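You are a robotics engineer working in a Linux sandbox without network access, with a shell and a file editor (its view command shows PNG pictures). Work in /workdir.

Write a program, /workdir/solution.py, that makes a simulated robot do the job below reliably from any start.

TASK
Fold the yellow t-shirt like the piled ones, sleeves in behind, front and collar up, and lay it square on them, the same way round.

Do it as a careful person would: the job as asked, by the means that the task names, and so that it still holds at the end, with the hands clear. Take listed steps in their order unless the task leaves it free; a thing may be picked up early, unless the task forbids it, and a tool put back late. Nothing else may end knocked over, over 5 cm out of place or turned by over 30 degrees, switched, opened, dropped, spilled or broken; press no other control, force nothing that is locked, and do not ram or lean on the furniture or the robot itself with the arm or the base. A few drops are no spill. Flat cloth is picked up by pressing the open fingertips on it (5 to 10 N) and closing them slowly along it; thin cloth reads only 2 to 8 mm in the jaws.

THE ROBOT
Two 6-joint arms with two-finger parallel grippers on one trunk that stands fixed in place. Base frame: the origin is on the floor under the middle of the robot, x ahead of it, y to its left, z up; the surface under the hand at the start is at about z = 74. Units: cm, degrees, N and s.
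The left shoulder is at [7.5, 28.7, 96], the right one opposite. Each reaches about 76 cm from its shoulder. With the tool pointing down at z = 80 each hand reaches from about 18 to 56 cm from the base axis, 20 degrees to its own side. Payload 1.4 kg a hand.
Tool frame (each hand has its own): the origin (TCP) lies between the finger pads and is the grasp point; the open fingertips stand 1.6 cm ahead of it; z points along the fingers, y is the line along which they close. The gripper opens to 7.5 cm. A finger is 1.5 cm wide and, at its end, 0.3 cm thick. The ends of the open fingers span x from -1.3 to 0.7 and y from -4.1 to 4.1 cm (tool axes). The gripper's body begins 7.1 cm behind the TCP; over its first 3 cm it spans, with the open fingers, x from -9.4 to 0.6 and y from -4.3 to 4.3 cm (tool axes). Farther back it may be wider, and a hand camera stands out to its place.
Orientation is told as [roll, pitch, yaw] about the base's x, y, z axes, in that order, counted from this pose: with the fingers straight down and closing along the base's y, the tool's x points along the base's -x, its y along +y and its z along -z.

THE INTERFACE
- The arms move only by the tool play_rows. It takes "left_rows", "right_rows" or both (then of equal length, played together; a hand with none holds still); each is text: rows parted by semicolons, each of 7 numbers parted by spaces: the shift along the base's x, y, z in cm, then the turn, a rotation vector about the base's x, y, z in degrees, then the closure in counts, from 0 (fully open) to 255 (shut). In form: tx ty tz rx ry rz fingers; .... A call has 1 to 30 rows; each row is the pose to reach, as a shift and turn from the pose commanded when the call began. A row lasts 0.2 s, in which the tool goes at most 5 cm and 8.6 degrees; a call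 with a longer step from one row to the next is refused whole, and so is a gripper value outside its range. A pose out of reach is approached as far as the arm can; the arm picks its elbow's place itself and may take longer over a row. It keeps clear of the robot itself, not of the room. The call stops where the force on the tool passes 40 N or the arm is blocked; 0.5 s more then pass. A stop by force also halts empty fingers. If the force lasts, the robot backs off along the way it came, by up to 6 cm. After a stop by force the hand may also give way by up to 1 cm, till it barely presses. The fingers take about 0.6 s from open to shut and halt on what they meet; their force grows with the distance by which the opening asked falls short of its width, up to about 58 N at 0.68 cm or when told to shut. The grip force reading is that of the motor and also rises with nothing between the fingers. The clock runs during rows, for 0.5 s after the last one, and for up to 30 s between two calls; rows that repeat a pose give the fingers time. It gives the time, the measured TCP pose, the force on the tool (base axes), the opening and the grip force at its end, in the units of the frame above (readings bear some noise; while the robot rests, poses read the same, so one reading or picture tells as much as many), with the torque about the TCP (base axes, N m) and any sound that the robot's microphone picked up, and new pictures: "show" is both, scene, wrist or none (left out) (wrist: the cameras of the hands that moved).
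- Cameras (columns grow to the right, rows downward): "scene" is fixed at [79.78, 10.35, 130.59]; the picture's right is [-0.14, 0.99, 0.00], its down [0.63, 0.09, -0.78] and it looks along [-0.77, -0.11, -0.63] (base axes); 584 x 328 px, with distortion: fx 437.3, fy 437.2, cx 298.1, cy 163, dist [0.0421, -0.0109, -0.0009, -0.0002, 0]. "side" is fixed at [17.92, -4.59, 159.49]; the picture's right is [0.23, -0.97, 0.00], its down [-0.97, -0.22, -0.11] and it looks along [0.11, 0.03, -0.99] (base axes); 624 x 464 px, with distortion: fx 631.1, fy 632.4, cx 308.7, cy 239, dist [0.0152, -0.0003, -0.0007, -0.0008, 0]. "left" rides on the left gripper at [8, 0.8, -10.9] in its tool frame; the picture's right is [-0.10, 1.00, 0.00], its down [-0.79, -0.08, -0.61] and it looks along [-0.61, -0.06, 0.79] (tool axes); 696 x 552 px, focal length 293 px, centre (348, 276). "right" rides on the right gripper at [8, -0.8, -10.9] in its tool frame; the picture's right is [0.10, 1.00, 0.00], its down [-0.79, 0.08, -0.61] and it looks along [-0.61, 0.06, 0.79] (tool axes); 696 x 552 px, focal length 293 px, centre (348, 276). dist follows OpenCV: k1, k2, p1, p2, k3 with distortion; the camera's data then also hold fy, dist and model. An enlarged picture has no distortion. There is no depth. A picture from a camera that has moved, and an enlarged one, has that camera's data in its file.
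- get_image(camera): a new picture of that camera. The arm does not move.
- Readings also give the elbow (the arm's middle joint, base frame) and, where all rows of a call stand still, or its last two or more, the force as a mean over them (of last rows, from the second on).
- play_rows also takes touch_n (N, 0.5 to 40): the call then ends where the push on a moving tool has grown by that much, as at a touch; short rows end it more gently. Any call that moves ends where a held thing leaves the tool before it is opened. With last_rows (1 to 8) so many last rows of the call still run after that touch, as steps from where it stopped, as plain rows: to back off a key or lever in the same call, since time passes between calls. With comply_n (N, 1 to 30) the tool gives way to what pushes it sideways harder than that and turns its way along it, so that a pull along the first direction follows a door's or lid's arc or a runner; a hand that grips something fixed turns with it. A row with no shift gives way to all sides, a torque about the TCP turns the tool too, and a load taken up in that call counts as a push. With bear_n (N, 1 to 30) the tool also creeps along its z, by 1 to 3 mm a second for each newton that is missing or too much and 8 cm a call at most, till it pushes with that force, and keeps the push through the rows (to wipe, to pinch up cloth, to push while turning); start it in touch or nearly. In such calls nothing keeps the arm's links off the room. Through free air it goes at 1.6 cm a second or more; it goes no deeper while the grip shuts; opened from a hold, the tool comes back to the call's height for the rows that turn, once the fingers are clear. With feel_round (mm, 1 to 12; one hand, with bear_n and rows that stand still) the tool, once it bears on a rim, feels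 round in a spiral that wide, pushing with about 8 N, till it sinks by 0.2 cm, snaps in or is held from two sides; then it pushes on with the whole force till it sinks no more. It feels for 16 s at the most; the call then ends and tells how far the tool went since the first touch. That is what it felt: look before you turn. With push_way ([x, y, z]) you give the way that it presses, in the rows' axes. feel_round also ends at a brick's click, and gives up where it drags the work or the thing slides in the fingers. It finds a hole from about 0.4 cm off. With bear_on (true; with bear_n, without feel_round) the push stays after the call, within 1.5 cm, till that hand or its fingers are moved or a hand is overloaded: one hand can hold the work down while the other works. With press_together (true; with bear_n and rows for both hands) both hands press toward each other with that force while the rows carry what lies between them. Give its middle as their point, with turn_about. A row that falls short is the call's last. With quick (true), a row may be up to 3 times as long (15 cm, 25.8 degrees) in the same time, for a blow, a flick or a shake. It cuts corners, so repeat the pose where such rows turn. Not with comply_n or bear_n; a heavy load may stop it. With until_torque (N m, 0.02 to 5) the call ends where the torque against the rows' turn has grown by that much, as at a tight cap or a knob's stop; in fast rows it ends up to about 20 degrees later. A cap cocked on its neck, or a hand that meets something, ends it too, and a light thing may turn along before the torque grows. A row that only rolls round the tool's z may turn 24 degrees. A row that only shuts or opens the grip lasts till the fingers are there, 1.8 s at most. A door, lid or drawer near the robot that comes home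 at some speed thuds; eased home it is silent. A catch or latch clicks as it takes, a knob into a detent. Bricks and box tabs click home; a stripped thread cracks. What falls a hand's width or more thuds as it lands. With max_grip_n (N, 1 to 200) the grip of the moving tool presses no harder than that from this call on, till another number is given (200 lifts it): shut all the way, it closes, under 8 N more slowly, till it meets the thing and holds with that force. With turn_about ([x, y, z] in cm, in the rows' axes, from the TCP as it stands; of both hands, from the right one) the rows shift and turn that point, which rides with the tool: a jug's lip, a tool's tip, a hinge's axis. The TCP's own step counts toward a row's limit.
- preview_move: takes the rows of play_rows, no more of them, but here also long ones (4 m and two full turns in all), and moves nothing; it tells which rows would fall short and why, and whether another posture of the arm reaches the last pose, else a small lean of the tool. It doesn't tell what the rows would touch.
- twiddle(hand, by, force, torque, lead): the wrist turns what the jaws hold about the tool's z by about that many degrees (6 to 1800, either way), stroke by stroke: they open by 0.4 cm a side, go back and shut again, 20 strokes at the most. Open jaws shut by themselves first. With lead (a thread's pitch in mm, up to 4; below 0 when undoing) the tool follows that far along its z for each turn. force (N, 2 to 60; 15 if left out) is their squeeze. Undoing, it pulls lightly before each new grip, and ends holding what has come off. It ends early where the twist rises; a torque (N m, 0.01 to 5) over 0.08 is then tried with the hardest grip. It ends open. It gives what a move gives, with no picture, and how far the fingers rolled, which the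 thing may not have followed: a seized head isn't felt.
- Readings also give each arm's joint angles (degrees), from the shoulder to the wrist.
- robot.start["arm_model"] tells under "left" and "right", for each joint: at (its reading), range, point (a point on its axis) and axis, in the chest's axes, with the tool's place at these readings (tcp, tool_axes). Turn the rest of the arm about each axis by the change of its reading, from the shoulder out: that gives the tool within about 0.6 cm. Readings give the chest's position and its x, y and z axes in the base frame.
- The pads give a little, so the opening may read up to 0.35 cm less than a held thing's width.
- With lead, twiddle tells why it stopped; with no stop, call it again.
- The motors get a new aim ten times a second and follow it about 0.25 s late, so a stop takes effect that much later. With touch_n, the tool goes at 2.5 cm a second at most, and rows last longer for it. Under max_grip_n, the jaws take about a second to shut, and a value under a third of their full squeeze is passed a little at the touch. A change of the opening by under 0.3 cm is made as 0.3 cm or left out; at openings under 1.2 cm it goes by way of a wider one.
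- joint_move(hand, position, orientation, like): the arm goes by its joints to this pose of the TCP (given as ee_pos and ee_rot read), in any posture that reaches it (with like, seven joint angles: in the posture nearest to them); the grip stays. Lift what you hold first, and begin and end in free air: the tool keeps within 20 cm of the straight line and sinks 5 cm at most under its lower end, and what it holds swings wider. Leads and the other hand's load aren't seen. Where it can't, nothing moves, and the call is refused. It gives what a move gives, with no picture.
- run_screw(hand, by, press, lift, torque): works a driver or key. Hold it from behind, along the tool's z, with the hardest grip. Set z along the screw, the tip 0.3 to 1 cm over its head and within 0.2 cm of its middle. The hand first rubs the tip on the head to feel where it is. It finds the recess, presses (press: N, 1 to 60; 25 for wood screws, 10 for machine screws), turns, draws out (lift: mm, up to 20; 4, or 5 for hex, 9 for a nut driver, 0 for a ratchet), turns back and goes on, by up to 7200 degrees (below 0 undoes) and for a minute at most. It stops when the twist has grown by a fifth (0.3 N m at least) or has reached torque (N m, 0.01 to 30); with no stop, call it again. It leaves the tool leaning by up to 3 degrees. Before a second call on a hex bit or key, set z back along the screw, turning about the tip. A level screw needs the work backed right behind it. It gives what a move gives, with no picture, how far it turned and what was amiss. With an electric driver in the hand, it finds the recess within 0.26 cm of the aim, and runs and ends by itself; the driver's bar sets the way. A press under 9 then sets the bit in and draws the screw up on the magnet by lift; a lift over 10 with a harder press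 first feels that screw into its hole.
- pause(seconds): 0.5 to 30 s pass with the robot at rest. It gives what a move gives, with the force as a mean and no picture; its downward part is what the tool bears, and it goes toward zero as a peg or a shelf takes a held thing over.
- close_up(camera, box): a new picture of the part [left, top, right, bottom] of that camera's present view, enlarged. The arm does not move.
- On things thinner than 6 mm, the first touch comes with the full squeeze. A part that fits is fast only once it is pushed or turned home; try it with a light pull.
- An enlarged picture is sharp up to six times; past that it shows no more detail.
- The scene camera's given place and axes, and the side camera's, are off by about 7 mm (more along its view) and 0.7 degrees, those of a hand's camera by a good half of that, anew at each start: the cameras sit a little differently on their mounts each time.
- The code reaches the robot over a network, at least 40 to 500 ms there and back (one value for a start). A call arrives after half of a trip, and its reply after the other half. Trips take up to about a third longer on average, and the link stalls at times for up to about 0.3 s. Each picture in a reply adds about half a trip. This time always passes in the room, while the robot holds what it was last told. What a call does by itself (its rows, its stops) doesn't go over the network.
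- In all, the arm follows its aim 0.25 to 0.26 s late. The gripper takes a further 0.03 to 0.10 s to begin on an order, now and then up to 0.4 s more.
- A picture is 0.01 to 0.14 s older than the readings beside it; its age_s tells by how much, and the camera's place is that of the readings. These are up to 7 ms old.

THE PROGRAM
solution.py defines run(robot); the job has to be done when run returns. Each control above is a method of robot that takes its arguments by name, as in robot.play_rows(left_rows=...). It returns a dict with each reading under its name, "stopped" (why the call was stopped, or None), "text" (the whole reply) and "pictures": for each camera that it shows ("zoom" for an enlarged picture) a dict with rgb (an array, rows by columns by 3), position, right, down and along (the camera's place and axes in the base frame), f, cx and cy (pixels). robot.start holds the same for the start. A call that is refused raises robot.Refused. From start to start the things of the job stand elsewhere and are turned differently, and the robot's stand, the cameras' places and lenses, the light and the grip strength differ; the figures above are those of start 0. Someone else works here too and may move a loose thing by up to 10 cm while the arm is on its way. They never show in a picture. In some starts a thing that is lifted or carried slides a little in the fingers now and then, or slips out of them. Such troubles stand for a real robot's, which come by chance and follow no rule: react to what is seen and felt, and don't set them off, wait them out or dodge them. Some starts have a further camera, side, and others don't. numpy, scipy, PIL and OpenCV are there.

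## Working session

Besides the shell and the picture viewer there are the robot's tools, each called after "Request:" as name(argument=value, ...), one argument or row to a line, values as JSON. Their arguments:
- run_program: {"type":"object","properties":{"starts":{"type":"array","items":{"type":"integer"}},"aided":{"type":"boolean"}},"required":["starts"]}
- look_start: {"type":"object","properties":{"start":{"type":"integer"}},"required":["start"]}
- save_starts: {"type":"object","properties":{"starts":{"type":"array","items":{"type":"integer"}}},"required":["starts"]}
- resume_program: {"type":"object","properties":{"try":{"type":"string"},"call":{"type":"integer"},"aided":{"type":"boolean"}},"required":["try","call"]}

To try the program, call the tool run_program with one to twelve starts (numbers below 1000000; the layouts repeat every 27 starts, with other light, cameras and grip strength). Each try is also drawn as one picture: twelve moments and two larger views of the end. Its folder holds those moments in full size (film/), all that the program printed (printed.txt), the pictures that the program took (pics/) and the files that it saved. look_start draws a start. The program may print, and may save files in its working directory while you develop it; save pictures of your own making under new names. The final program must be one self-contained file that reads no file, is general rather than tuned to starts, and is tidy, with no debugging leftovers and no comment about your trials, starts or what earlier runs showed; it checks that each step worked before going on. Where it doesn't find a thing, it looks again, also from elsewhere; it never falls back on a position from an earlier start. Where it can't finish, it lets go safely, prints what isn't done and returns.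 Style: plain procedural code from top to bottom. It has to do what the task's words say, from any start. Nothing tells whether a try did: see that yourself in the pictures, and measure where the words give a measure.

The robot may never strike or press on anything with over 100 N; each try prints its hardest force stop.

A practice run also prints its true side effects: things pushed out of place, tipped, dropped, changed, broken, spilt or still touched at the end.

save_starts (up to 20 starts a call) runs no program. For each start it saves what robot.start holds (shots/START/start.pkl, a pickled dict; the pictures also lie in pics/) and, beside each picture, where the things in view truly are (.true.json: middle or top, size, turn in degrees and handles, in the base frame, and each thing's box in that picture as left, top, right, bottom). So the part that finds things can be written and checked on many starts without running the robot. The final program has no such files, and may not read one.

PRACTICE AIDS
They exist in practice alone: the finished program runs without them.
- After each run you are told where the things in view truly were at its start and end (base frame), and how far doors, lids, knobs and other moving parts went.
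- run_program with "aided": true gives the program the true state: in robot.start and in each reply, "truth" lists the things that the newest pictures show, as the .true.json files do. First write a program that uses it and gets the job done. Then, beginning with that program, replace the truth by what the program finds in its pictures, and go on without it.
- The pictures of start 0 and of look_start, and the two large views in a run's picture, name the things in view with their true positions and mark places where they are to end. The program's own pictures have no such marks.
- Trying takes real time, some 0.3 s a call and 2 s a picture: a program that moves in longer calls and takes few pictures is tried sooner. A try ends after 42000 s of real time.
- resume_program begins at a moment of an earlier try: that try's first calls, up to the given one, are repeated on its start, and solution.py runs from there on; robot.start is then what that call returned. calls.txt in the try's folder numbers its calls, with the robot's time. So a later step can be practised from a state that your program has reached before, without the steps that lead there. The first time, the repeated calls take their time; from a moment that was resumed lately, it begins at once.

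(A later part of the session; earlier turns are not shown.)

View /workdir/v.png

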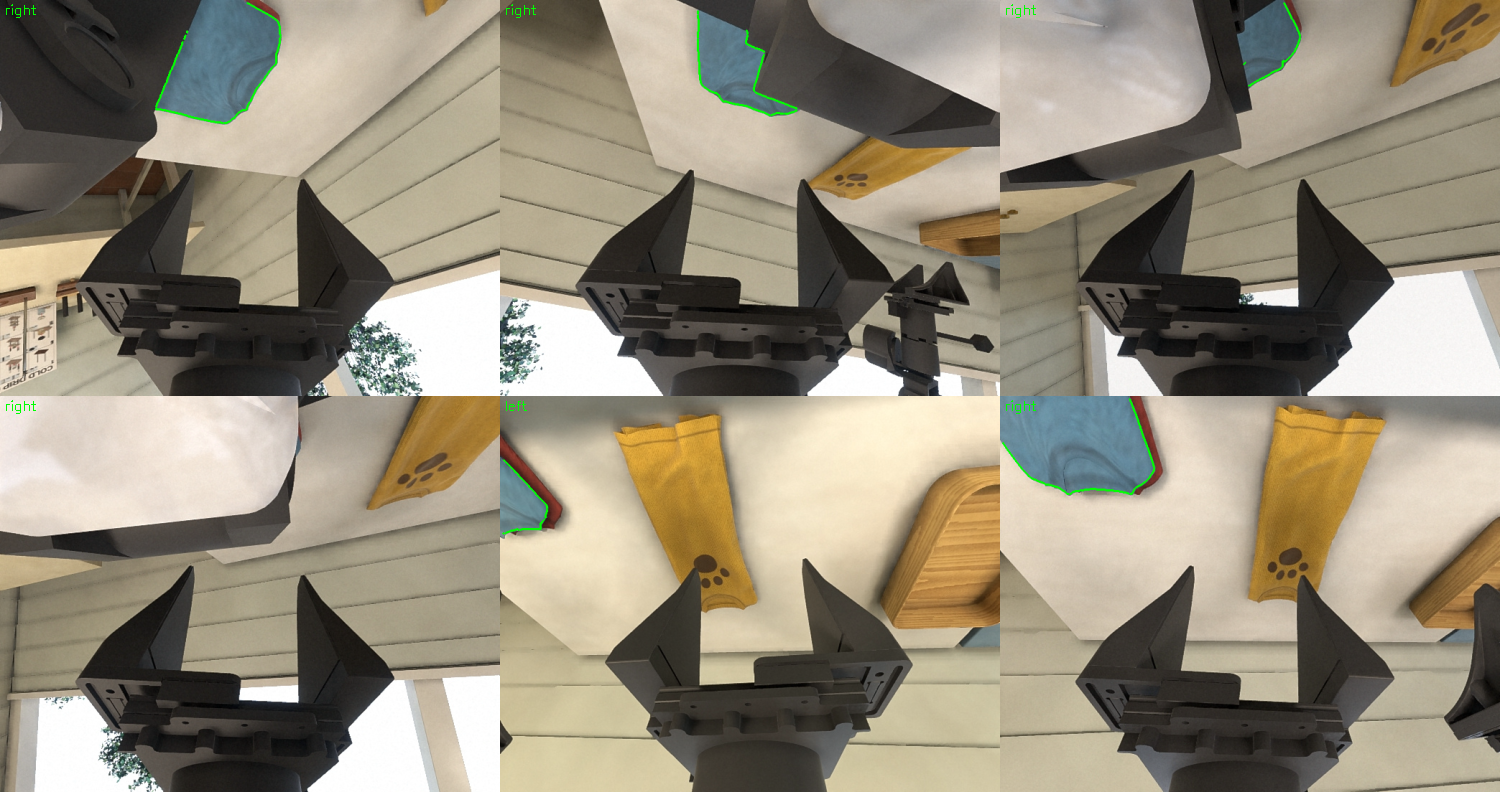

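```bash
cd /workdir && wc -l final.py && sed -n 1,420p final.py
```

```text
982 final.py
"""Folds the yellow t-shirt and lays it on the pile.

Each side is pinched along its fold line, lifted and laid down under the body. The strip is then lifted by its
middle, so that it hangs in half, and is laid on the pile collar first. A pile that the left hand can't reach over is
slid nearer for that, and slid back afterwards.

Lengths are in cm and angles in degrees. A frame is (x, y, heading); places in it are (along, across).
A pose is (fingertip place, tool axes, opening).
"""
import cv2
import numpy as np
from scipy import ndimage
from scipy.optimize import least_squares
from scipy.spatial.transform import Rotation

HANDS = ("left", "right")
SIDE = {"left": 1, "right": -1}
X, Y, Z = np.eye(3)

# The robot.
DOWN = np.diag([-1.0, 1.0, -1.0])
TIP = np.array([0.0, 0.0, 1.6])
OPEN = 7.5
SHOULDER = {hand: np.array([6.0, 30.0 * SIDE[hand], 96.0]) for hand in HANDS}
PLATFORM = np.array([[-20, -42, 60], [16.3, 42, 85]])
HAND_BALLS = np.array([[-6.5, 2.5, -10], [-6.5, -2.5, -10], [-2, 2.5, -10], [-2, -2.5, -10], [4, 0, -11],
                       [8.3, 0, -11.5], [0, 0, -4]])
BALL_RADII = np.array([4, 4, 5, 4.5, 4.5, 4.5, 5.5, 4.5, 4, 3.5, 3.5, 3.5, 3.5, 1.5, 2.7, 2.5])
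# Usual size of an arm's errors: six joints, shifts in tool and base axes, the camera's turn and shift.
ERROR_SPREAD = np.array([0.5, 1, 1, 2, 2, 3] + [0.5] * 3 + [0.6] * 3 + [0.4] * 3 + [0.35] * 3)
FIRM = 1e3

# The things: heights, and clockwise outlines about the middle of the flat shirt's hem and of a piled shirt.
TABLE = 74.0
CLOTH = TABLE + 0.25
PILE_RIM = TABLE + 3.3
PILE_TOP = TABLE + 4.0
HALF_SHIRT = np.array([(0, 15.1), (23.3, 15.1), (22, 18.9), (30, 23.8), (30.8, 23.1), (35.3, 14.5), (38.9, 6.8),
                       (40.1, 5.1), (39.1, 3)])
SHIRT = np.vstack([HALF_SHIRT, (38.7, 0), HALF_SHIRT[::-1] * [1, -1]])
PILE = np.array([(-9.8, 0), (-9.2, 6.3), (-7.8, 7.7), (-2.1, 7.6), (5.9, 8.2), (7.3, 6.7), (7.9, 5), (8.9, 4.1),
                 (8.2, -0.4), (8.9, -4.8), (7.9, -5.9), (7.3, -7.5), (6.4, -8.6), (-8.2, -8.4), (-9.1, -7.5)])
PILE_SIDE = 9.0
PILE_RADIUS = 6.1
PUSH_ROLL = 25.0
UNFOLDED = 30.0
LOOKOUTS = ((30, 0), (44, 0), (34, -20), (34, 20))

# The folds: by side, the fold line's distance from the middle and how high it is lifted.
FOLD_LINE = {-1: 7.8, 1: 9.3}
FOLD_HEIGHT = {-1: 15.9, 1: 14.3}
FOLD_DRAG = {-1: (6, 13), 1: (4.7, 4.7)}
SIDE_GRIPS = (2.8, 34.0)
SIDE_GAP = 4.0
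HALF_LINE = 18.9
HALF_GRIP = 4.5
HALF_GAP = 7.2
HANG = 17.6
TUCK = 27.0
LAID_GRIP = -7.7
LAID_MIDDLE = 0.5
EASY_REACH = 71.0
FULL_REACH = 73.0

state = {}


class Trouble(Exception):
    pass


def must(done, trouble):
    if not done:
        raise Trouble(trouble)


# ---------------------------------------------------------------- geometry

def rotation(vector):
    return Rotation.from_rotvec(vector, degrees=True).as_matrix()


def turn_between(axes, other):
    return Rotation.from_matrix(other @ axes.T).as_rotvec(degrees=True)


def angle_between(axes, other):
    return np.linalg.norm(turn_between(axes, other))


def unit(vector):
    return vector / np.sqrt(vector @ vector)


def cross(a, b):
    return np.array([a[1] * b[2] - a[2] * b[1], a[2] * b[0] - a[0] * b[2], a[0] * b[1] - a[1] * b[0]])


def tool_axes(yaw=0.0, roll=0.0, pitch=0.0):
    """Axes of a tool whose pinched ridge heads along yaw, rolled about the ridge and pitched along it."""
    return Rotation.from_euler("ZXY", [yaw, roll, pitch], degrees=True).as_matrix() @ DOWN


def to_local(frame, points):
    return (points[..., :2] - frame[:2]) @ rotation(frame[2] * Z)[:2, :2]


def to_base(frame, along, across, z=TABLE):
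    return np.array([frame[0], frame[1], z]) + rotation(frame[2] * Z) @ [along, across, 0]


def outside_by(points, polygon):
    """Signed distance of points from a polygon."""
    sides = np.roll(polygon, -1, 0) - polygon
    rel = points[:, None] - polygon
    share = np.clip((rel * sides).sum(2) / (sides ** 2).sum(1), 0, 1)
    distance = np.linalg.norm(rel - share[..., None] * sides, axis=2).min(1)
    spans = (rel[..., 1] > 0) != (rel[..., 1] > sides[:, 1])
    right = (sides[:, 0] * rel[..., 1] - sides[:, 1] * rel[..., 0]) * sides[:, 1] > 0
    return np.where((spans & right).sum(1) % 2, -distance, distance)


# ---------------------------------------------------------------- arm model

def linkage(hand, position, axes):
    """Joint points, joint axes and the room to the joints' stops (about degrees) at a TCP pose."""
    base = SHOULDER[hand]
    wrist = position - 16.7 * axes[:, 2] - 4.32 * axes[:, 0]
    out = unit((wrist - base) * [1, 1, 0])
    normal = cross(Z, out)
    link = unit(axes[:, 2] - normal * (axes[:, 2] @ normal))
    swing = cross(normal, link)
    shoulder, knuckle = base + 2 * out, wrist - 7.37 * link
    span = np.linalg.norm(knuckle - shoulder)
    rise = np.arctan2((knuckle - shoulder) @ Z, (knuckle - shoulder) @ out)
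    rise += np.arccos(np.clip((span ** 2 + 26.4 ** 2 - 25.22 ** 2) / (2 * span * 26.4), -1, 1))
    elbow = shoulder + 26.4 * (np.cos(rise) * out + np.sin(rise) * Z)
    fore = knuckle - elbow
    bend = np.degrees(np.arctan2(cross(fore, link) @ normal, fore @ link)) - 13.76
    lean = np.degrees(np.arcsin(axes[:, 2] @ normal))
    roll = np.degrees(np.arctan2(axes[:, 0] @ cross(axes[:, 2], swing), axes[:, 0] @ swing))
    room = np.array([79 - abs(bend), 88 - abs(lean), 118 - abs(roll), 6 * (51.6 - span)])
    return (np.array([base, shoulder, elbow, knuckle, wrist, wrist]),
            np.array([Z, normal, normal, normal, swing, axes[:, 2]]), room)


def error_terms(hand, position, axes):
    """How the errors of an arm shift and turn its tool at a read pose."""
    points, joint_axes, _ = linkage(hand, position, axes)
    return np.c_[np.radians(cross(joint_axes.T, (position - points).T)), axes, np.eye(3)], joint_axes.T


def pose_error(terms, errors):
    return terms[0] @ errors[:12], rotation(terms[1] @ errors[:6])


def read_pose(reply, hand):
    turned = Rotation.from_euler("xyz", reply[hand + "_ee_rot"], degrees=True)
    return np.array(reply[hand + "_ee_pos"], float), turned.as_matrix() @ DOWN


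def tip_pose(hand, position, axes):
    """True fingertip place and tool axes for a read TCP pose."""
    shift, twist = pose_error(error_terms(hand, position, axes), state["errors"][hand])
    return position + shift + twist @ axes @ TIP, twist @ axes


def tcp_pose(hand, tip, axes):
    """TCP pose to command so that the fingertips truly come to a place."""
    position, read = tip - axes @ TIP, axes
    for _ in range(2):
        shift, twist = pose_error(error_terms(hand, position, read), state["errors"][hand])
        position, read = tip - axes @ TIP - shift, twist.T @ axes
    return position, read


def joint_room(hand, tip, axes):
    return linkage(hand, *tcp_pose(hand, tip, axes))[2]


def balls(hand, tip, axes):
    """Centres of the balls that enclose an arm with its hand and camera."""
    position = tip - axes @ TIP
    (_, shoulder, elbow, knuckle, wrist, _), joint_axes, _ = linkage(hand, position, axes)
    return np.vstack([shoulder + np.outer([1 / 3, 2 / 3, 1], elbow - shoulder),
                      elbow + np.outer([0.25, 0.5, 0.75, 1], knuckle - elbow),
                      wrist, wrist - 6.5 * joint_axes[4], position + HAND_BALLS @ axes.T])


def arm_clearance(left, right):
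    return (np.linalg.norm(left[:, None] - right, axis=2) - BALL_RADII[:, None] - BALL_RADII).min(1)


def room_clearance(centres):
    """Clearance of an arm's outer balls from the table and from the robot's own platform."""
    beside = np.maximum(np.maximum(PLATFORM[0] - centres, centres - PLATFORM[1]), 0)
    inside = np.maximum(np.minimum(centres - PLATFORM[0], PLATFORM[1] - centres).min(1), 0)
    return (np.minimum(np.linalg.norm(beside, axis=1) - inside, centres[:, 2] - TABLE) - BALL_RADII)[3:]


def postures(wishes, firmness, slack=0.0):
    """Tip places and tool angles near the wished ones that the arms reach, clear of each other and the room.

    wishes: hand -> (tip, [yaw, roll, pitch]); firmness: hand -> cost of a degree off each angle;
    slack: how far all tips may readily shift together. Also gives the remaining strain.
    """
    def unpack(guess):
        shift = np.r_[slack * guess[:2], 0]
        return {hand: (tip + shift, angles + offsets / np.array(firmness[hand]))
                for (hand, (tip, angles)), offsets in zip(wishes.items(), guess[2:].reshape(-1, 3))}

    def strains(guess):
        parts, centres = [], []
        for hand, (tip, angles) in unpack(guess).items():
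            axes = tool_axes(*angles)
            centres.append(balls(hand, tip, axes))
            parts += [6 - joint_room(hand, tip, axes), 4 * (1.2 - room_clearance(centres[-1]))]
        if len(centres) == 2:
            parts.append(1.5 * (4.6 - arm_clearance(*centres)))
        return np.r_[guess, np.logaddexp(0, np.concatenate(parts) - 1)]

    fit = least_squares(strains, np.zeros(2 + 3 * len(wishes)), max_nfev=40, ftol=1e-3)
    return unpack(fit.x), np.sqrt(2 * fit.cost)


def posed(plan, gap):
    return {hand: (tip, tool_axes(*angles), gap) for hand, (tip, angles) in plan.items()}


def shifted(pose, shift, gap=None):
    return pose[0] + shift, pose[1], pose[2] if gap is None else gap


# ---------------------------------------------------------------- motion

def aimed_pose(hand):
    """The pose that a hand was last sent to."""
    return (*tip_pose(hand, *state["aim"][hand]), state["gap"][hand])


def reached_tip(hand):
    return tip_pose(hand, *read_pose(state["reply"], hand))[0]


def thickness(hand):
    return state["reply"][hand + "_finger_gap"]


def send(paths, **options):
    """Plays one row for each pose of the hands' paths; tells whether all rows ran."""
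    rows, ends = {}, {}
    for hand, poses in paths.items():
        origin, origin_axes = state["aim"][hand]
        lines = []
        for tip, axes, gap in poses:
            position, read = ends[hand] = tcp_pose(hand, tip, axes)
            step = np.r_[position - origin, turn_between(origin_axes, read)]
            lines.append(" ".join(f"{value:.3f}" for value in step) + f" {round(255 * (1 - gap / OPEN))}")
        rows[hand + "_rows"] = ";".join(lines)
    state["reply"] = reply = state["robot"].play_rows(**rows, **options)
    state["gap"].update({hand: poses[-1][2] for hand, poses in paths.items()})
    state["stopped"] = bool(reply["stopped"])
    whole = not state["stopped"] and "out of reach" not in reply["text"]
    if not whole:
        settle(0.5)
        ends = {hand: read_pose(state["reply"], hand) for hand in paths}
    state["aim"].update(ends)
    return whole


def settle(seconds=1.5):
    """Lets the arms' swing die away, which their readings don't show."""
    state["reply"] = state["robot"].pause(seconds=seconds)


def within_reach(hand, tip, axes):
    """The tool axes, turned as little as it takes for the arm to reach a place."""
    def lacks(twist):
        return np.r_[0.05 * twist, np.maximum(3.5 - joint_room(hand, tip, rotation(twist) @ axes), 0)]

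    if not lacks(np.zeros(3)).any():
        return axes
    return rotation(least_squares(lacks, np.zeros(3), x_scale=5, max_nfev=15, ftol=1e-3).x) @ axes


def between(a, b, share):
    return a[0] + share * (b[0] - a[0]), rotation(share * turn_between(a[1], b[1])) @ a[1], a[2] + share * (b[2] - a[2])


def spans(routes, length, angle):
    """For each leg of the routes, how many steps of a length or angle the busier hand needs."""
    return np.max([[max(np.linalg.norm(b[0] - a[0]) / length, angle_between(a[1], b[1]) / angle, 0.003)
                    for a, b in zip(poses, poses[1:])] for poses in routes.values()], 0)


def detailed(routes):
    """Routes from where the hands are, in short steps that the arms can reach."""
    routes = {hand: [aimed_pose(hand)] + poses for hand, poses in routes.items()}
    counts = spans(routes, 5, 15).astype(int) + 1
    for hand, poses in routes.items():
        steps = [between(a, b, share) for a, b, count in zip(poses, poses[1:], counts)
                 for share in np.arange(1, count + 1) / count]
        routes[hand] = poses[:1] + [(tip, within_reach(hand, tip, axes), gap) for tip, axes, gap in steps]
    return routes


def eased(routes, speed):
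    """Paths, a pose for each row, that take the hands along their routes in step, gently at both ends."""
    routes = detailed(routes)
    marks = np.r_[0, np.cumsum(spans(routes, speed, 7.5))]
    count = int(np.ceil(marks[-1] + 1.8))
    pace = np.minimum(np.minimum(np.arange(count) + 1, count - np.arange(count)) / 2.7, 1)
    places = np.interp(np.cumsum(pace) / pace.sum() * marks[-1], marks, np.arange(len(marks)))
    legs = np.minimum(places.astype(int), len(marks) - 2)
    return {hand: [between(poses[leg], poses[leg + 1], place - leg) for leg, place in zip(legs, places)]
            for hand, poses in routes.items()}


def move(routes, speed=4.2, attempts=3):
    """Moves the hands through their poses at a speed in cm a row; tells whether they got to the end."""
    paths = eased(routes, speed)
    count = len(next(iter(paths.values())))
    most = 30 if min(state["gap"].values()) > 0 else 8
    for rows in np.array_split(np.arange(count), -(-count // most)):
        if send({hand: poses[rows[0]:rows[-1] + 1] for hand, poses in paths.items()}):
            continue
        off = np.sum([[np.linalg.norm(tip - reached_tip(hand)) + angle_between(axes, aimed_pose(hand)[1]) / 8
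                       for tip, axes, _ in poses] for hand, poses in paths.items()], 0)
        if off[-1] < 2:
            return True
        rest = min(rows[off[rows].argmin()] + 3, count - 1)
        return (attempts > 1 and not state["stopped"]
                and move({hand: poses[rest:] for hand, poses in paths.items()}, speed, attempts - 1))
    return True


def least_clearance(routes):
    routes = detailed(routes)
    count = max(map(len, routes.values()))
    left, right = ([balls(hand, *pose[:2]) for pose in routes.get(hand, [aimed_pose(hand)] * count)] for hand in HANDS)
    return min(arm_clearance(*pair).min() for pair in zip(left, right))


def travel(goals):
    """Takes empty hands to their poses, by way of their own sides where they would come close."""
    options = []
    for outward in (0, 10, 20):
        routes = {hand: [shifted(pose, outward * SIDE[hand] * Y * np.clip((22 - SIDE[hand] * pose[0][1]) / 20, 0, 1))
                         for pose in (aimed_pose(hand), goal)] + [goal] for hand, goal in goals.items()}
        options.append((least_clearance(routes) - 0.03 * outward, routes))
        if options[-1][0] > 4:
            break
    return move(max(options, key=lambda option: option[0])[1])


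def park_left():
    travel({"left": (np.array([34, 18, 97.0]), tool_axes(-60), OPEN)})


def side_by_side(x, y, spread, z, yaw=0.0):
    """Mirrored poses of the two open hands."""
    return {hand: (np.array([x, y + SIDE[hand] * spread, z]), tool_axes(SIDE[hand] * yaw), OPEN) for hand in HANDS}


# ---------------------------------------------------------------- pictures

def camera(view, errors):
    """True place and axes (right, down, along) of the camera of a view."""
    picture = view["picture"]
    shift, twist = pose_error(view["terms"], errors)
    arm = picture["position"] - view["position"] + view["axes"] @ errors[15:18]
    return (view["position"] + shift + twist @ arm,
            twist @ rotation(view["axes"] @ errors[12:15]) @ np.c_[picture["right"], picture["down"], picture["along"]])


def on_plane(view, pixels, z, errors=None):
    picture = view["picture"]
    place, axes = camera(view, state["errors"][view["hand"]] if errors is None else errors)
    rays = np.c_[(pixels - [picture["cx"], picture["cy"]]) / picture["f"], np.ones(len(pixels))] @ axes.T
    return place + rays * ((z - place[2]) / np.minimum(rays[:, 2], -0.05))[:, None]


def colours(rgb):
    """Log red/green and green/blue ratios against the grey of the picture, and brightness."""
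    smooth = cv2.GaussianBlur(rgb.astype(np.float32), (0, 0), 0.8) + 4
    logs = np.log(smooth)
    red, yellow, light = logs[..., 0] - logs[..., 1], logs[..., 1] - logs[..., 2], smooth.max(2)
    grey = (abs(red - 0.08) < 0.25) & (abs(yellow - 0.08) < 0.28) & (light > 70)
    if grey.sum() < 500:
        return red - 0.08, yellow - 0.1, light
    return red - np.median(red[grey]), yellow - np.median(yellow[grey]), light


def blobs(view, mask, keep):
    """The parts of a mask that lie on the table and pass a test."""
    labels, count = ndimage.label(cv2.morphologyEx(mask.astype(np.uint8), cv2.MORPH_OPEN, np.ones((3, 3), np.uint8)))
    found = np.zeros(mask.shape, bool)
    for number in np.flatnonzero(np.bincount(labels.ravel(), minlength=count + 1)[1:] > 60) + 1:
        blob = labels == number
        x, y, _ = on_plane(view, np.argwhere(blob).mean(0)[None, ::-1], TABLE + 1)[0]
        if 8 < x < 80 and abs(y) < 75 and keep(blob):
            found |= blob
    return found


def rim(mask, light, least):
    """Outline pixels of a mask, without those at the picture's border or at something darker."""
    mask = ndimage.binary_fill_holes(mask)
    contours, _ = cv2.findContours(mask.astype(np.uint8), cv2.RETR_EXTERNAL, cv2.CHAIN_APPROX_NONE)
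    if not contours:
        return np.zeros((0, 2))
    pixels = np.vstack([contour[:, 0] for contour in contours])
    slope = np.stack(np.gradient(cv2.GaussianBlur(mask.astype(np.float32), (0, 0), 2))[::-1], -1)
    outward = -slope[pixels[:, 1], pixels[:, 0]]
    outward /= np.linalg.norm(outward, axis=1)[:, None] + 1e-9
    inner, outer = (ndimage.map_coordinates(light, (pixels + reach * outward).T[::-1], order=1, mode="nearest")
                    for reach in (-4, 5))
    good = ((pixels > 4) & (pixels < np.array(mask.shape[::-1]) - 5)).all(1) & (outer > least * inner)
    return (pixels + 0.5 * outward)[good]
```

```bash
cd /workdir && sed -n 420,1000p final.py
```

```text
def make_view(reply, hand, picture):
    """A hand camera's picture with the inner and the outline pixels of the yellow shirt and of the pile's top."""
    position, axes = read_pose(reply, hand)
    red, yellow, light = colours(picture["rgb"])
    view = {"hand": hand, "picture": picture, "position": position, "axes": axes, "light": light,
            "terms": error_terms(hand, position, axes)}

    def is_yellow(blob):
        strength = np.median(yellow[blob])
        return strength > 0.55 and np.median(red[blob]) < 0.4 * strength

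    shirt = blobs(view, (yellow > 0.38) & (red < 0.62 * yellow) & (red > -0.05), is_yellow)
    pile = blobs(view, (red < -0.22) & (yellow < 0.0) & (light > 40), lambda blob: blob.sum() > 400)
    covered = ndimage.maximum_filter(shirt, 11)
    view["shirt"] = np.argwhere(shirt[::3, ::3])[:, ::-1] * 3.0, rim(shirt, light, 0.72)
    view["pile"] = np.argwhere(pile[::3, ::3])[:, ::-1] * 3.0, rim(pile, light * ~(covered & ~pile), 0.45)
    return view


def look(hands=HANDS):
    settle()
    return [make_view(state["reply"], hand, state["robot"].get_image(camera=hand)["pictures"][hand]) for hand in hands]


def shows(views, thing):
    return sum(len(view[thing][1]) for view in views) > 150


def points_of(views, thing, z):
    """Inner and outline points of a thing that lies at a height."""
    return [np.vstack([on_plane(view, view[thing][part], z) for view in views]) for part in (0, 1)]


def thinned(items, count):
    return items[np.linspace(0, len(items) - 1, min(count, len(items))).astype(int)]


def fit_outline(polygon, inner, edge, headings):
    """Frame that lays a polygon over the inner and outline points of a thing, and how far most of these miss it."""
    inner, edge = thinned(inner, 150), thinned(edge, 200)

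    def misses(frame):
        return np.r_[outside_by(to_local(frame, edge), polygon),
                     np.maximum(outside_by(to_local(frame, inner), polygon), 0)]

    moments = cv2.moments(polygon.astype(np.float32))
    middle = moments["m10"] / moments["m00"] * X
    fits = [least_squares(misses, np.r_[(np.median(inner, 0) - rotation(heading * Z) @ middle)[:2], heading],
                          loss="soft_l1", f_scale=0.3, max_nfev=20, x_scale=[1, 1, 3]) for heading in headings]
    best = min(fits, key=lambda fit: fit.cost)
    return np.r_[best.x[:2], (best.x[2] + 180) % 360 - 180], np.percentile(abs(best.fun[:len(edge)]), 85)


# ---------------------------------------------------------------- calibration

def tip_pixels(view, errors):
    """Where the two open fingertips should show in a view."""
    picture = view["picture"]
    shift, twist = pose_error(view["terms"], errors)
    tips = view["position"] + shift + np.array([[0.65, -3.95, 1.6], [0.65, 3.95, 1.6]]) @ (twist @ view["axes"]).T
    place, axes = camera(view, errors)
    local = (tips - place) @ axes
    return local[:, :2] / local[:, 2:] * picture["f"] + [picture["cx"], picture["cy"]]


def seen_tip_pixels(views):
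    """Where the two open fingertips show in the views of one hand."""
    light = np.max([view["light"] for view in views], 0)
    pixels = []
    for column, row in tip_pixels(views[0], np.zeros(18)).round().astype(int):
        patch = light[row - 30:row + 50, column - 35:column + 35]
        labels, _ = ndimage.label(patch < (np.percentile(patch, 8) + np.percentile(patch, 70)) / 2)
        rows, columns = np.nonzero(labels == np.bincount(labels[-1], labels[-1] > 0).argmax())
        pixels.append([columns[rows <= rows.min() + 2].mean() + column - 35, rows.min() + row - 30.5])
    return np.array(pixels)


def calibrate(views, frame):
    """Fits both arms' errors and the flat shirt's place and size to its outline; gives its frame if all views agree."""
    samples = []
    for view in views:
        inner, edge = (pixels[outside_by(to_local(frame, on_plane(view, pixels, CLOTH)), SHIRT) < 12]
                       for pixels in view["shirt"])
        if len(edge) > 200:
            samples.append((view, thinned(edge, 60), thinned(inner, 25)))
    own = {hand: [view for view, _, _ in samples if view["hand"] == hand] for hand in HANDS}
    if min(map(len, own.values())) < 2:
        return None
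    tips = {hand: seen_tip_pixels(own[hand]) for hand in HANDS}

    def unpack(guess):
        return SHIRT * (1 + 0.02 * guess[3:5]), dict(zip(HANDS, guess[5:].reshape(2, 18) * ERROR_SPREAD))

    def outline_misses(guess):
        outline, errors = unpack(guess)
        for view, edge, inner in samples:
            points = on_plane(view, np.vstack([edge, inner]), CLOTH, errors[view["hand"]])
            miss = outside_by(to_local(guess[:3], points), outline)
            yield miss[:len(edge)], np.maximum(miss[len(edge):], 0)

    def misses(guess, loose):
        errors = unpack(guess)[1]
        seen = np.concatenate([np.concatenate(pair) for pair in outline_misses(guess)]) / loose
        off = np.ravel([tip_pixels(own[hand][0], errors[hand]) - tips[hand] for hand in HANDS])
        shifts = np.ravel([view["terms"][0] @ errors[view["hand"]][:12] for view, _, _ in samples])
        return np.r_[seen / (1 + 4 * seen ** 2) ** 0.25, off / (1 + off ** 2 / 4) ** 0.25, shifts / 0.9, guess[3:]]

    guess = np.r_[frame, np.zeros(38)]
    for loose in (4.0, 1.2, 0.35):
        guess = least_squares(misses, guess, args=(loose,), max_nfev=25, ftol=1e-4).x
    agreeing = [view for (view, _, _), (edge, _) in zip(samples, outline_misses(guess)) if np.median(abs(edge)) < 0.35]
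    if len(agreeing) < len(samples):
        return calibrate(agreeing, guess[:3]) if len(agreeing) == len(samples) - 1 > 5 else None
    state["outline"], state["errors"] = unpack(guess)
    return guess[:3]


# ---------------------------------------------------------------- finding things

def shirt_views(frame):
    """Views of the shirt from both of its sides."""
    x, y, _ = to_base(frame, 20, 0)
    travel(side_by_side(min(x, 44), y, 16, 94, -76))
    return look()


def survey():
    """Finds the flat shirt and calibrates the arms on it; gives its frame and the views taken."""
    for lookout in (None,) + LOOKOUTS:
        if lookout:
            travel(side_by_side(*lookout, 12, 99.5))
        views = look()
        if not shows(views, "shirt"):
            continue
        frame, _ = fit_outline(SHIRT, *points_of(views, "shirt", CLOTH), (-40, 0, 40))
        x, y, _ = to_base(frame, 20, 0)
        for poses in (side_by_side(28, y, 12, 99.5), side_by_side(x - 4, y, 14, 88.5, -40)):
            travel(poses)
            views += look()
        views += shirt_views(frame)
        frame = calibrate(views, fit_outline(SHIRT, *points_of(views, "shirt", CLOTH), range(0, 360, 45))[0])
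        if frame is not None:
            return frame, views
    raise Trouble("the yellow t-shirt wasn't found lying flat, so it is not folded")


def folded_outline(edges):
    """The shirt's outline with what lies beyond its two long edges (side -> distance) folded under."""
    outline = state["outline"]
    points = np.vstack([np.linspace(a, b, 20, endpoint=False) for a, b in zip(outline, np.roll(outline, -1, 0))])
    points = points[(points[:, 1] <= edges[1]) & (points[:, 1] >= -edges[-1])]
    return cv2.approxPolyDP(points.astype(np.float32), 0.15, True)[:, 0].astype(float)


def near_half(view, part, frame):
    """Inner or outline points on the camera's side of the shirt; a raised fold looks too wide from behind."""
    points = on_plane(view, view["shirt"][part], CLOTH + 0.3)
    return points[np.sign(to_local(frame, view["picture"]["position"])[1]) * to_local(frame, points)[:, 1] > -4]


def fit_shirt(views, frame, edges):
    """The shirt's frame, its long edges near the expected ones, and how far it differs from such a shape."""
    frame, _ = fit_outline(folded_outline(edges), *points_of(views, "shirt", CLOTH + 0.3), [frame[2]])
    inner, edge = (np.vstack([near_half(view, part, frame) for view in views]) for part in (0, 1))
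    seen = dict(edges)
    for _ in range(2):
        frame, miss = fit_outline(folded_outline(seen), inner, edge, [frame[2]])
        along, across = to_local(frame, edge).T
        for side, line in edges.items():
            beside = side * across[(along > 4) & (along < 33) & (side * across > 0)]
            if line < UNFOLDED and len(beside):
                seen[side] = np.clip(np.median(beside), line - 2.5, line + 2.5)
    return frame, seen, miss


def locate(frame, *shapes):
    """Looks at the shirt and fits each of the expected pairs of long edges to it."""
    views = shirt_views(frame)
    for lookout in LOOKOUTS:
        if shows(views, "shirt"):
            return [fit_shirt(views, frame, edges) for edges in shapes]
        travel(side_by_side(*lookout, 12, 99.5))
        views = look()
    raise Trouble("the yellow t-shirt was lost from view and is not on the pile")


def still_there(frame, edges, hand):
    """Whether the part of the shirt under a hand lies where it was last seen."""
    view, = look([hand])
    outlines = [on_plane(view, view["shirt"][1], CLOTH + height) for height in (0, 0.6, 1.2)]
    near = np.linalg.norm(outlines[0] - view["picture"]["position"], axis=1) < 32
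    if near.sum() < 50:
        return False
    misses = [abs(outside_by(to_local(frame, points[near]), folded_outline(edges))) for points in outlines]
    return np.percentile(np.min(misses, 0), 80) < 2.5


def pile_views(pile):
    """Two views from the right hand over the pile, with the pile clear of the fingers."""
    views = []
    for yaw in (-65, 15):
        angles = np.array([yaw, 0, 0])
        for _ in range(2):
            tip = to_base(pile, 0, 0, PILE_TOP) + tool_axes(*angles) @ [1.5, 0, -22]
            tip, angles = postures({"right": (tip, angles)}, {"right": [0.05, 0.1, 0.1]})[0]["right"]
        travel({"right": (tip, tool_axes(*angles), OPEN)})
        views += look(["right"])
    return views


def fit_pile(views, headings=range(0, 360, 45)):
    return fit_outline(PILE, *points_of(views, "pile", PILE_RIM), headings)


def sight_pile(views):
    """The pile's frame, heading toward the collars, if the views show it, and how far its outline misses."""
    return fit_pile(views) if shows(views, "pile") else (None, np.inf)


def find_pile(pile):
    """The pile's frame from close views, taken first where it is thought to be."""
    for lookout in LOOKOUTS:
        for _ in range(2):
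            if pile is not None:
                pile, miss = sight_pile(pile_views(pile))
                if miss < 0.9:
                    return pile
        travel(side_by_side(*lookout, 12, 99.5))
        pile, _ = sight_pile(look())
    raise Trouble("the pile wasn't found, so the t-shirt is not on it")


def find_top(pile):
    """The frame, near a given one, of whichever shirt lies uppermost on the pile."""
    views = pile_views(pile)
    tops = [points_of(views, thing, z) for thing, z in (("shirt", PILE_TOP + 1), ("pile", PILE_RIM))
            if shows(views, thing)]
    must(tops, "the pile was lost from view and may be out of its place")
    inner, edge = max(tops, key=lambda top: (outside_by(to_local(pile, top[0]), PILE) < 0).sum())
    return fit_outline(PILE, inner, edge, [pile[2]])[0]


# ---------------------------------------------------------------- handling cloth

def press(hand, gaps, force, **options):
    """Takes the fingers through some openings while they bear on the cloth."""
    tip, axes, _ = aimed_pose(hand)
    if not send({hand: [(tip, axes, gap) for gap in gaps]}, bear_n=force, push_way=[0, 0, -1], **options):
        return False
    position, read = state["aim"][hand]
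    state["aim"][hand] = np.r_[position[:2], read_pose(state["reply"], hand)[0][2] - 0.5], read
    return True


def pinch(hand, pose, wanted):
    """Presses the open fingertips on the cloth and shuts them along it, again if they hold too little."""
    tip, axes, gap = pose
    for force, enough in ((7.5, wanted), (8.7, 0.5 * wanted), (10, 0.12)):
        must(move({hand: [(tip + 0.4 * Z, axes, gap)]}, 2.5), "a hand didn't get down to the t-shirt")
        for _ in range(3):
            height = reached_tip(hand)[2]
            press(hand, [gap] * 4, force)
            if state["reply"][hand + "_force"][2] > 7 or height - reached_tip(hand)[2] < 0.15:
                break
        if not press(hand, [0], force, max_grip_n=40):
            press(hand, [0], force)
        if thickness(hand) >= enough:
            return
        move({hand: [shifted(aimed_pose(hand), 0.1 * Z, gap)]}, 0.1)
        move({hand: [(tip + 2 * Z, axes, gap)]})
    raise Trouble("the t-shirt couldn't be pinched, so it is not folded and not on the pile")


def plan_grips(tips, angles, order, lean):
    """Postures for two pinches in order: the first hand's alone, then both, with the first one leant aside."""
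    first, second = order
    wishes = {hand: (tips[hand], angles[hand] + [0, lean * (hand == first), 0]) for hand in HANDS}
    pair, strain = postures(wishes, {first: [0.15, 0.03, 0.04], second: [0.15, FIRM, 0.04]})
    alone, more = postures({first: (tips[first], pair[first][1] * [1, 0, 1])}, {first: [0.15, FIRM, 0.1]})
    return {"order": order, "pinch": {**pair, **alone}, "aside": pair[first][1], "strain": np.hypot(strain, more)}


def hover(grips, gap):
    first, second = grips["order"]
    poses = posed(grips["pinch"], gap)
    must(travel({first: shifted(poses[first], 7 * Z), second: shifted(poses[second], [2, 20 * SIDE[second], 13])}),
         "the hands didn't get over the t-shirt")


def approach(frame, edges, plan, gap):
    """Brings the hands over the grips that a plan gives, anew if the shirt isn't where it was."""
    grips = plan(frame, edges)
    hover(grips, gap)
    if not still_there(frame, edges, grips["order"][0]):
        (frame, edges, _), = locate(frame, edges)
        grips = plan(frame, edges)
        hover(grips, gap)
    return frame, edges, grips


def grasp(grips, gap, wanted):
    first, second = grips["order"]
    poses = posed(grips["pinch"], gap)
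    pinch(first, poses[first], wanted)
    aside = poses[first][0] + 0.8 * Z, tool_axes(*grips["aside"]), 0
    must(move({first: [aside, aside],
               second: [shifted(poses[second], shift) for shift in ([1, 10 * SIDE[second], 8], [0, SIDE[second], 4])]}),
         "the second hand didn't get over the t-shirt")
    settle(0.5)
    pinch(second, poses[second], wanted)


def follow(route, speed):
    """Moves the hands that hold the shirt through pairs of poses; tells whether they arrived and still hold it."""
    hands = list(route[0])
    return move({hand: [poses[hand] for poses in route] for hand in hands}, speed) and min(map(thickness, hands)) > 0.08


def release(hands=HANDS):
    """Opens the fingers and draws them up off the cloth."""
    poses = {hand: aimed_pose(hand) for hand in hands}
    move({hand: [shifted(pose, 0.3 * Z, 2.5), shifted(pose, 1.5 * (Z - pose[1][:, 2]), 3.5)]
          for hand, pose in poses.items()}, 0.8)
    move({hand: [shifted(pose, [1, 4 * SIDE[hand], 11], 4)] for hand, pose in poses.items()})


def lay_back(grips):
    """Puts the shirt down where it was taken up."""
    move({hand: [shifted(pose, 1.5 * Z)] for hand, pose in posed(grips["pinch"], 0).items()}, 2)
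    release()


# ---------------------------------------------------------------- the side folds

def side_grips(frame, side):
    """Grips at both ends of a side's fold line; the hand of that side pinches first."""
    angles = {hand: np.array([frame[2], 0, 0]) for hand in HANDS}
    options = [{hand: to_base(frame, along, side * FOLD_LINE[side], CLOTH) for hand, along in zip(hands, SIDE_GRIPS)}
               for hands in (HANDS, HANDS[::-1])]
    return min((plan_grips(tips, angles, HANDS[::side], -15 * side) for tips in options),
               key=lambda grips: grips["strain"])


def side_route(grips, outward, side, drag):
    """The way that lifts a side until its sleeve hangs, and lays the body down over it."""
    height = FOLD_HEIGHT[side]
    inner, end = -0.9 * height, drag - SIDE_GAP / 2
    route = []
    for out, up, roll in ((-1.5, 4, 12), (inner, height, 8), ((inner + end - 5) / 2, height / 2 + 2.1, 15),
                          (end - 5, 4.2, 25), (end, 0.7, 25)):
        wishes = {hand: (tip + out * outward + up * Z, angles - [0, side * roll, 0])
                  for hand, (tip, angles) in grips["pinch"].items()}
        route.append(posed(postures(wishes, {hand: [0.15, 0.04, 0.1] for hand in HANDS})[0], 0))
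    return route


def fold_side(frame, edges, side):
    """Folds one side with its sleeve under the body; gives the shirt's new frame and long edges."""
    for _ in range(3):
        frame, edges, grips = approach(frame, edges, lambda place, _: side_grips(place, side), SIDE_GAP)
        outward = rotation(frame[2] * Z) @ (side * Y)
        drag = np.clip(4 - side * to_base(frame, 20, 0)[1], *FOLD_DRAG[side])
        route = side_route(grips, outward, side, drag)
        grasp(grips, SIDE_GAP, 0.2)
        if follow(route[:2], 3) and follow(route[2:], 2):
            release()
            frame = frame + np.r_[drag * outward[:2], 0]
        else:
            lay_back(grips)
        folded, unfolded = locate(frame, {**edges, side: FOLD_LINE[side]}, edges)
        if folded[2] < 3:
            return folded[:2]
        frame = min(folded, unfolded, key=lambda fit: fit[2])[0]
    raise Trouble("a sleeve wouldn't fold in, so the t-shirt is not folded and not on the pile")


# ---------------------------------------------------------------- sliding the pile

def left_reach(pile):
    """How far the left hand has to reach to lay the shirt on the pile."""
    return max(np.linalg.norm((to_base(pile, along, HALF_GRIP) - SHOULDER["left"])[:2])
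               for along in (LAID_GRIP, LAID_GRIP + HANG))


def handy_place(pile):
    """The nearest frame, along an arc to the left, where both hands reach over the pile with ease."""
    for shift in range(3, 26):
        places = [np.r_[to_base(pile + [0, 0, turn / 2], 0, shift)[:2], pile[2] + turn] for turn in range(3 * shift)]
        place = next((place for place in places if left_reach(place) < EASY_REACH), None)
        if place is not None:
            return place
    raise Trouble("the pile is out of reach, so the t-shirt is not on it")


def push_line(start, goal, side):
    """Ends of the straight push on one side of the pile that takes it from one frame to another."""
    def turn_error(ends):
        way, arm = (ends[1] - ends[0])[:2], start[:2] - ends[0][:2]
        lead = np.arctan2(way[0] * arm[1] - way[1] * arm[0], way @ arm)
        growth = np.exp(np.linalg.norm(way) * np.linalg.norm(arm) / (arm @ arm + PILE_RADIUS ** 2))
        return abs(np.degrees(2 * np.arctan(growth * np.tan(lead / 2)) - lead) - goal[2] + start[2])

    return min(([to_base(frame, along, side * PILE_SIDE, TABLE + 1) for frame in (start, goal)]
                for along in np.arange(-6, 6, 0.25)), key=turn_error)


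def slide(start, goal, side):
    """Pushes the pile at its lowest shirt, with the shut fingers of the right hand."""
    def beside(frame, tip, back=0, up=0):
        angles = np.array([frame[2] - 15, -PUSH_ROLL, 0] if side > 0 else [frame[2] - 75, 0, 12])
        wish = tip + to_base([0, 0, frame[2]], 0, side * back, up), angles
        return posed(postures({"right": wish}, {"right": [0.05, 0.2, 0.1]})[0], 0.5)["right"]

    first, last = push_line(start, goal, side)
    must(travel({"right": beside(start, first, 5, 10)}) and move({"right": [beside(start, first, 3)]}, 2.5),
         "the hand didn't get beside the pile")
    move({"right": [beside(start, first)] + 2 * [beside(goal, last)]}, 1.0)
    tip = aimed_pose("right")[0]
    move({"right": [beside(goal, tip, 3, 0.5), beside(goal, tip, 5, 10)]})


def bring_near(pile):
    """Slides the pile, if need be, until both hands reach over it."""
    state["pile"] = pile
    for _ in range(3):
        if left_reach(pile) > FULL_REACH:
            goal = handy_place(pile)
            slide(pile, goal, -1)
            state["pile"] = find_pile(goal)
            state["slid"] += state["pile"] - pile
            pile = state["pile"]
    must(left_reach(pile) <= FULL_REACH, "the pile wouldn't slide within reach, so the t-shirt is not on it")


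def put_back():
    """Slides the pile back to where it stood."""
    pile, home = state["pile"], state["pile"] - state["slid"]
    for _ in range(3):
        if np.linalg.norm((pile - home) / [1, 1, 6]) < 2.5:
            return
        park_left()
        slide(pile, home, 1 if to_local(home, pile)[1] > 0 else -1)
        pile = find_top(home)
    must(np.linalg.norm((pile - home) / [1, 1, 6]) < 4, "the pile isn't back in its place")


# ---------------------------------------------------------------- the half fold, onto the pile

def half_grips(frame, edges):
    """Grips side by side across the middle of the strip."""
    middle = (edges[1] - edges[-1]) / 2
    tips = {hand: to_base(frame, HALF_LINE, middle + SIDE[hand] * HALF_GRIP, CLOTH + 0.6) for hand in HANDS}
    angles = {"left": np.array([frame[2] - 90, 0, -35]), "right": np.array([frame[2] - 90, 0, 20])}
    return plan_grips(tips, angles, HANDS, 0)


def bearing(tips):
    """Heading and slope of the line from the left to the right fingertips."""
    x, y, z = unit(tips["right"] - tips["left"])
    return np.degrees([np.arctan2(y, x), np.arcsin(z)])


def holding(grips, tips, roll=0.0, tuck=TUCK, hands=HANDS):
    """Poses of the hands that hold the fold at these places, turned inward to keep its edges from spreading."""
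    yaw, slope = bearing(tips) - bearing({hand: tip for hand, (tip, _) in grips["pinch"].items()})
    wishes = {hand: (tips[hand], grips["pinch"][hand][1] + [yaw, roll, -SIDE[hand] * tuck - slope]) for hand in hands}
    return posed(postures(wishes, {hand: [0.08, 0.1, 0.06] for hand in hands}, slack=0.8)[0], 0)


def laying_route(grips, pile):
    """The way from where the shirt hangs just clear of the pile, down and back until it lies on it."""
    return [holding(grips, {hand: to_base(pile, LAID_GRIP + rest, LAID_MIDDLE + SIDE[hand] * HALF_GRIP,
                                          PILE_TOP + 2.2 + 0.9 * rest) for hand in HANDS}, roll)
            for rest, roll in ((HANG + 1, 0), (12.5, 4), (9, 8), (5, 14), (2.5, 20), (0, 20))]


def lift_middle(frame, edges):
    """Takes up the strip by its middle so that it hangs in half; gives the grips."""
    for _ in range(3):
        frame, edges, grips = approach(frame, edges, half_grips, HALF_GAP)
        route = [holding(grips, {hand: np.r_[tip[:2], z] for hand, (tip, _) in grips["pinch"].items()}, tuck=tuck)
                 for z, tuck in ((CLOTH + 5, 0.3 * TUCK), (PILE_TOP + HANG + 1.5, TUCK))]
        grasp(grips, HALF_GAP, 0.42)
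        if follow(route, 2.5):
            return grips
        lay_back(grips)
        (frame, edges, miss), = locate(frame, edges)
        must(miss < 2.5, "the t-shirt slipped from the fingers and is not on the pile")
    raise Trouble("the t-shirt kept slipping from the fingers and is not on the pile")


def carry(grips, goal):
    """Takes the hanging shirt from where it is to a pair of poses."""
    start = {hand: aimed_pose(hand)[0] for hand in HANDS}
    route = [holding(grips, {hand: start[hand] + share * (goal[hand][0] - start[hand]) for hand in HANDS})
             for share in (0.33, 0.67)]
    must(follow(route + [goal], 2.5), "the t-shirt didn't get to the pile")


def stack(grips):
    """Carries the hanging shirt over the pile, checks the pile's place and lays the shirt on it."""
    route = laying_route(grips, state["pile"])
    carry(grips, route[0])
    views = look(["right"])
    if shows(views, "pile"):
        seen, miss = fit_pile(views, [state["pile"][2]])
        if miss < 0.9 and np.linalg.norm((seen - state["pile"]) / [1, 1, 4]) > 2:
            state["pile"] = seen
            route = laying_route(grips, seen)
            carry(grips, route[0])
    must(follow(route[1:], 2), "the t-shirt wasn't laid down on the pile")
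    release()


def inspect(pile):
    """Measures the folded shirt against the pile and says so if it doesn't lie square on it."""
    park_left()
    views = pile_views(pile)
    must(shows(views, "shirt"), "the t-shirt is not on the pile")
    outline = to_local(pile, points_of(views, "shirt", PILE_TOP + 1)[1])
    low, high = np.percentile(outline, [1, 99], axis=0)
    off = abs(np.r_[low - PILE.min(0), high - PILE.max(0)]).max()
    print(f"The folded t-shirt measures {high[0] - low[0]:.1f} by {high[1] - low[1]:.1f} cm; "
          f"its edges are up to {off:.1f} cm off the pile's.")
    must(off <= 2.5, "the t-shirt doesn't lie square on the pile")


def let_go():
    """Lowers whatever is still held, opens the hands and lifts them clear."""
    poses = {hand: aimed_pose(hand) for hand in HANDS}
    drop = max(min(pose[0][2] for pose in poses.values()) - PILE_TOP - 3, 0)
    try:
        if min(state["gap"].values()) == 0:
            move({hand: [shifted(pose, -drop * Z)] for hand, pose in poses.items()}, 2)
        low = [hand for hand in HANDS if state["gap"][hand] == 0 or aimed_pose(hand)[0][2] < PILE_TOP + 6]
        if low:
            release(low)
    except state["robot"].Refused:
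        print("The hands couldn't be lifted clear.")


def fold_and_stack():
    frame, views = survey()
    edges = {-1: UNFOLDED, 1: UNFOLDED}
    for side in (-1, 1):
        frame, edges = fold_side(frame, edges, side)
    bring_near(find_pile(sight_pile([view for view in views if view["hand"] == "right"])[0]))
    stack(lift_middle(frame, edges))
    inspect(state["pile"])


def run(robot):
    state.update(robot=robot, reply=robot.start, errors={hand: np.zeros(18) for hand in HANDS},
                 aim={hand: read_pose(robot.start, hand) for hand in HANDS}, gap={hand: OPEN for hand in HANDS},
                 pile=np.zeros(3), slid=np.zeros(3))
    for step in (fold_and_stack, put_back):
        try:
            step()
        except (Trouble, robot.Refused) as trouble:
            print(f"Not done: {trouble}.")
            let_go()
```

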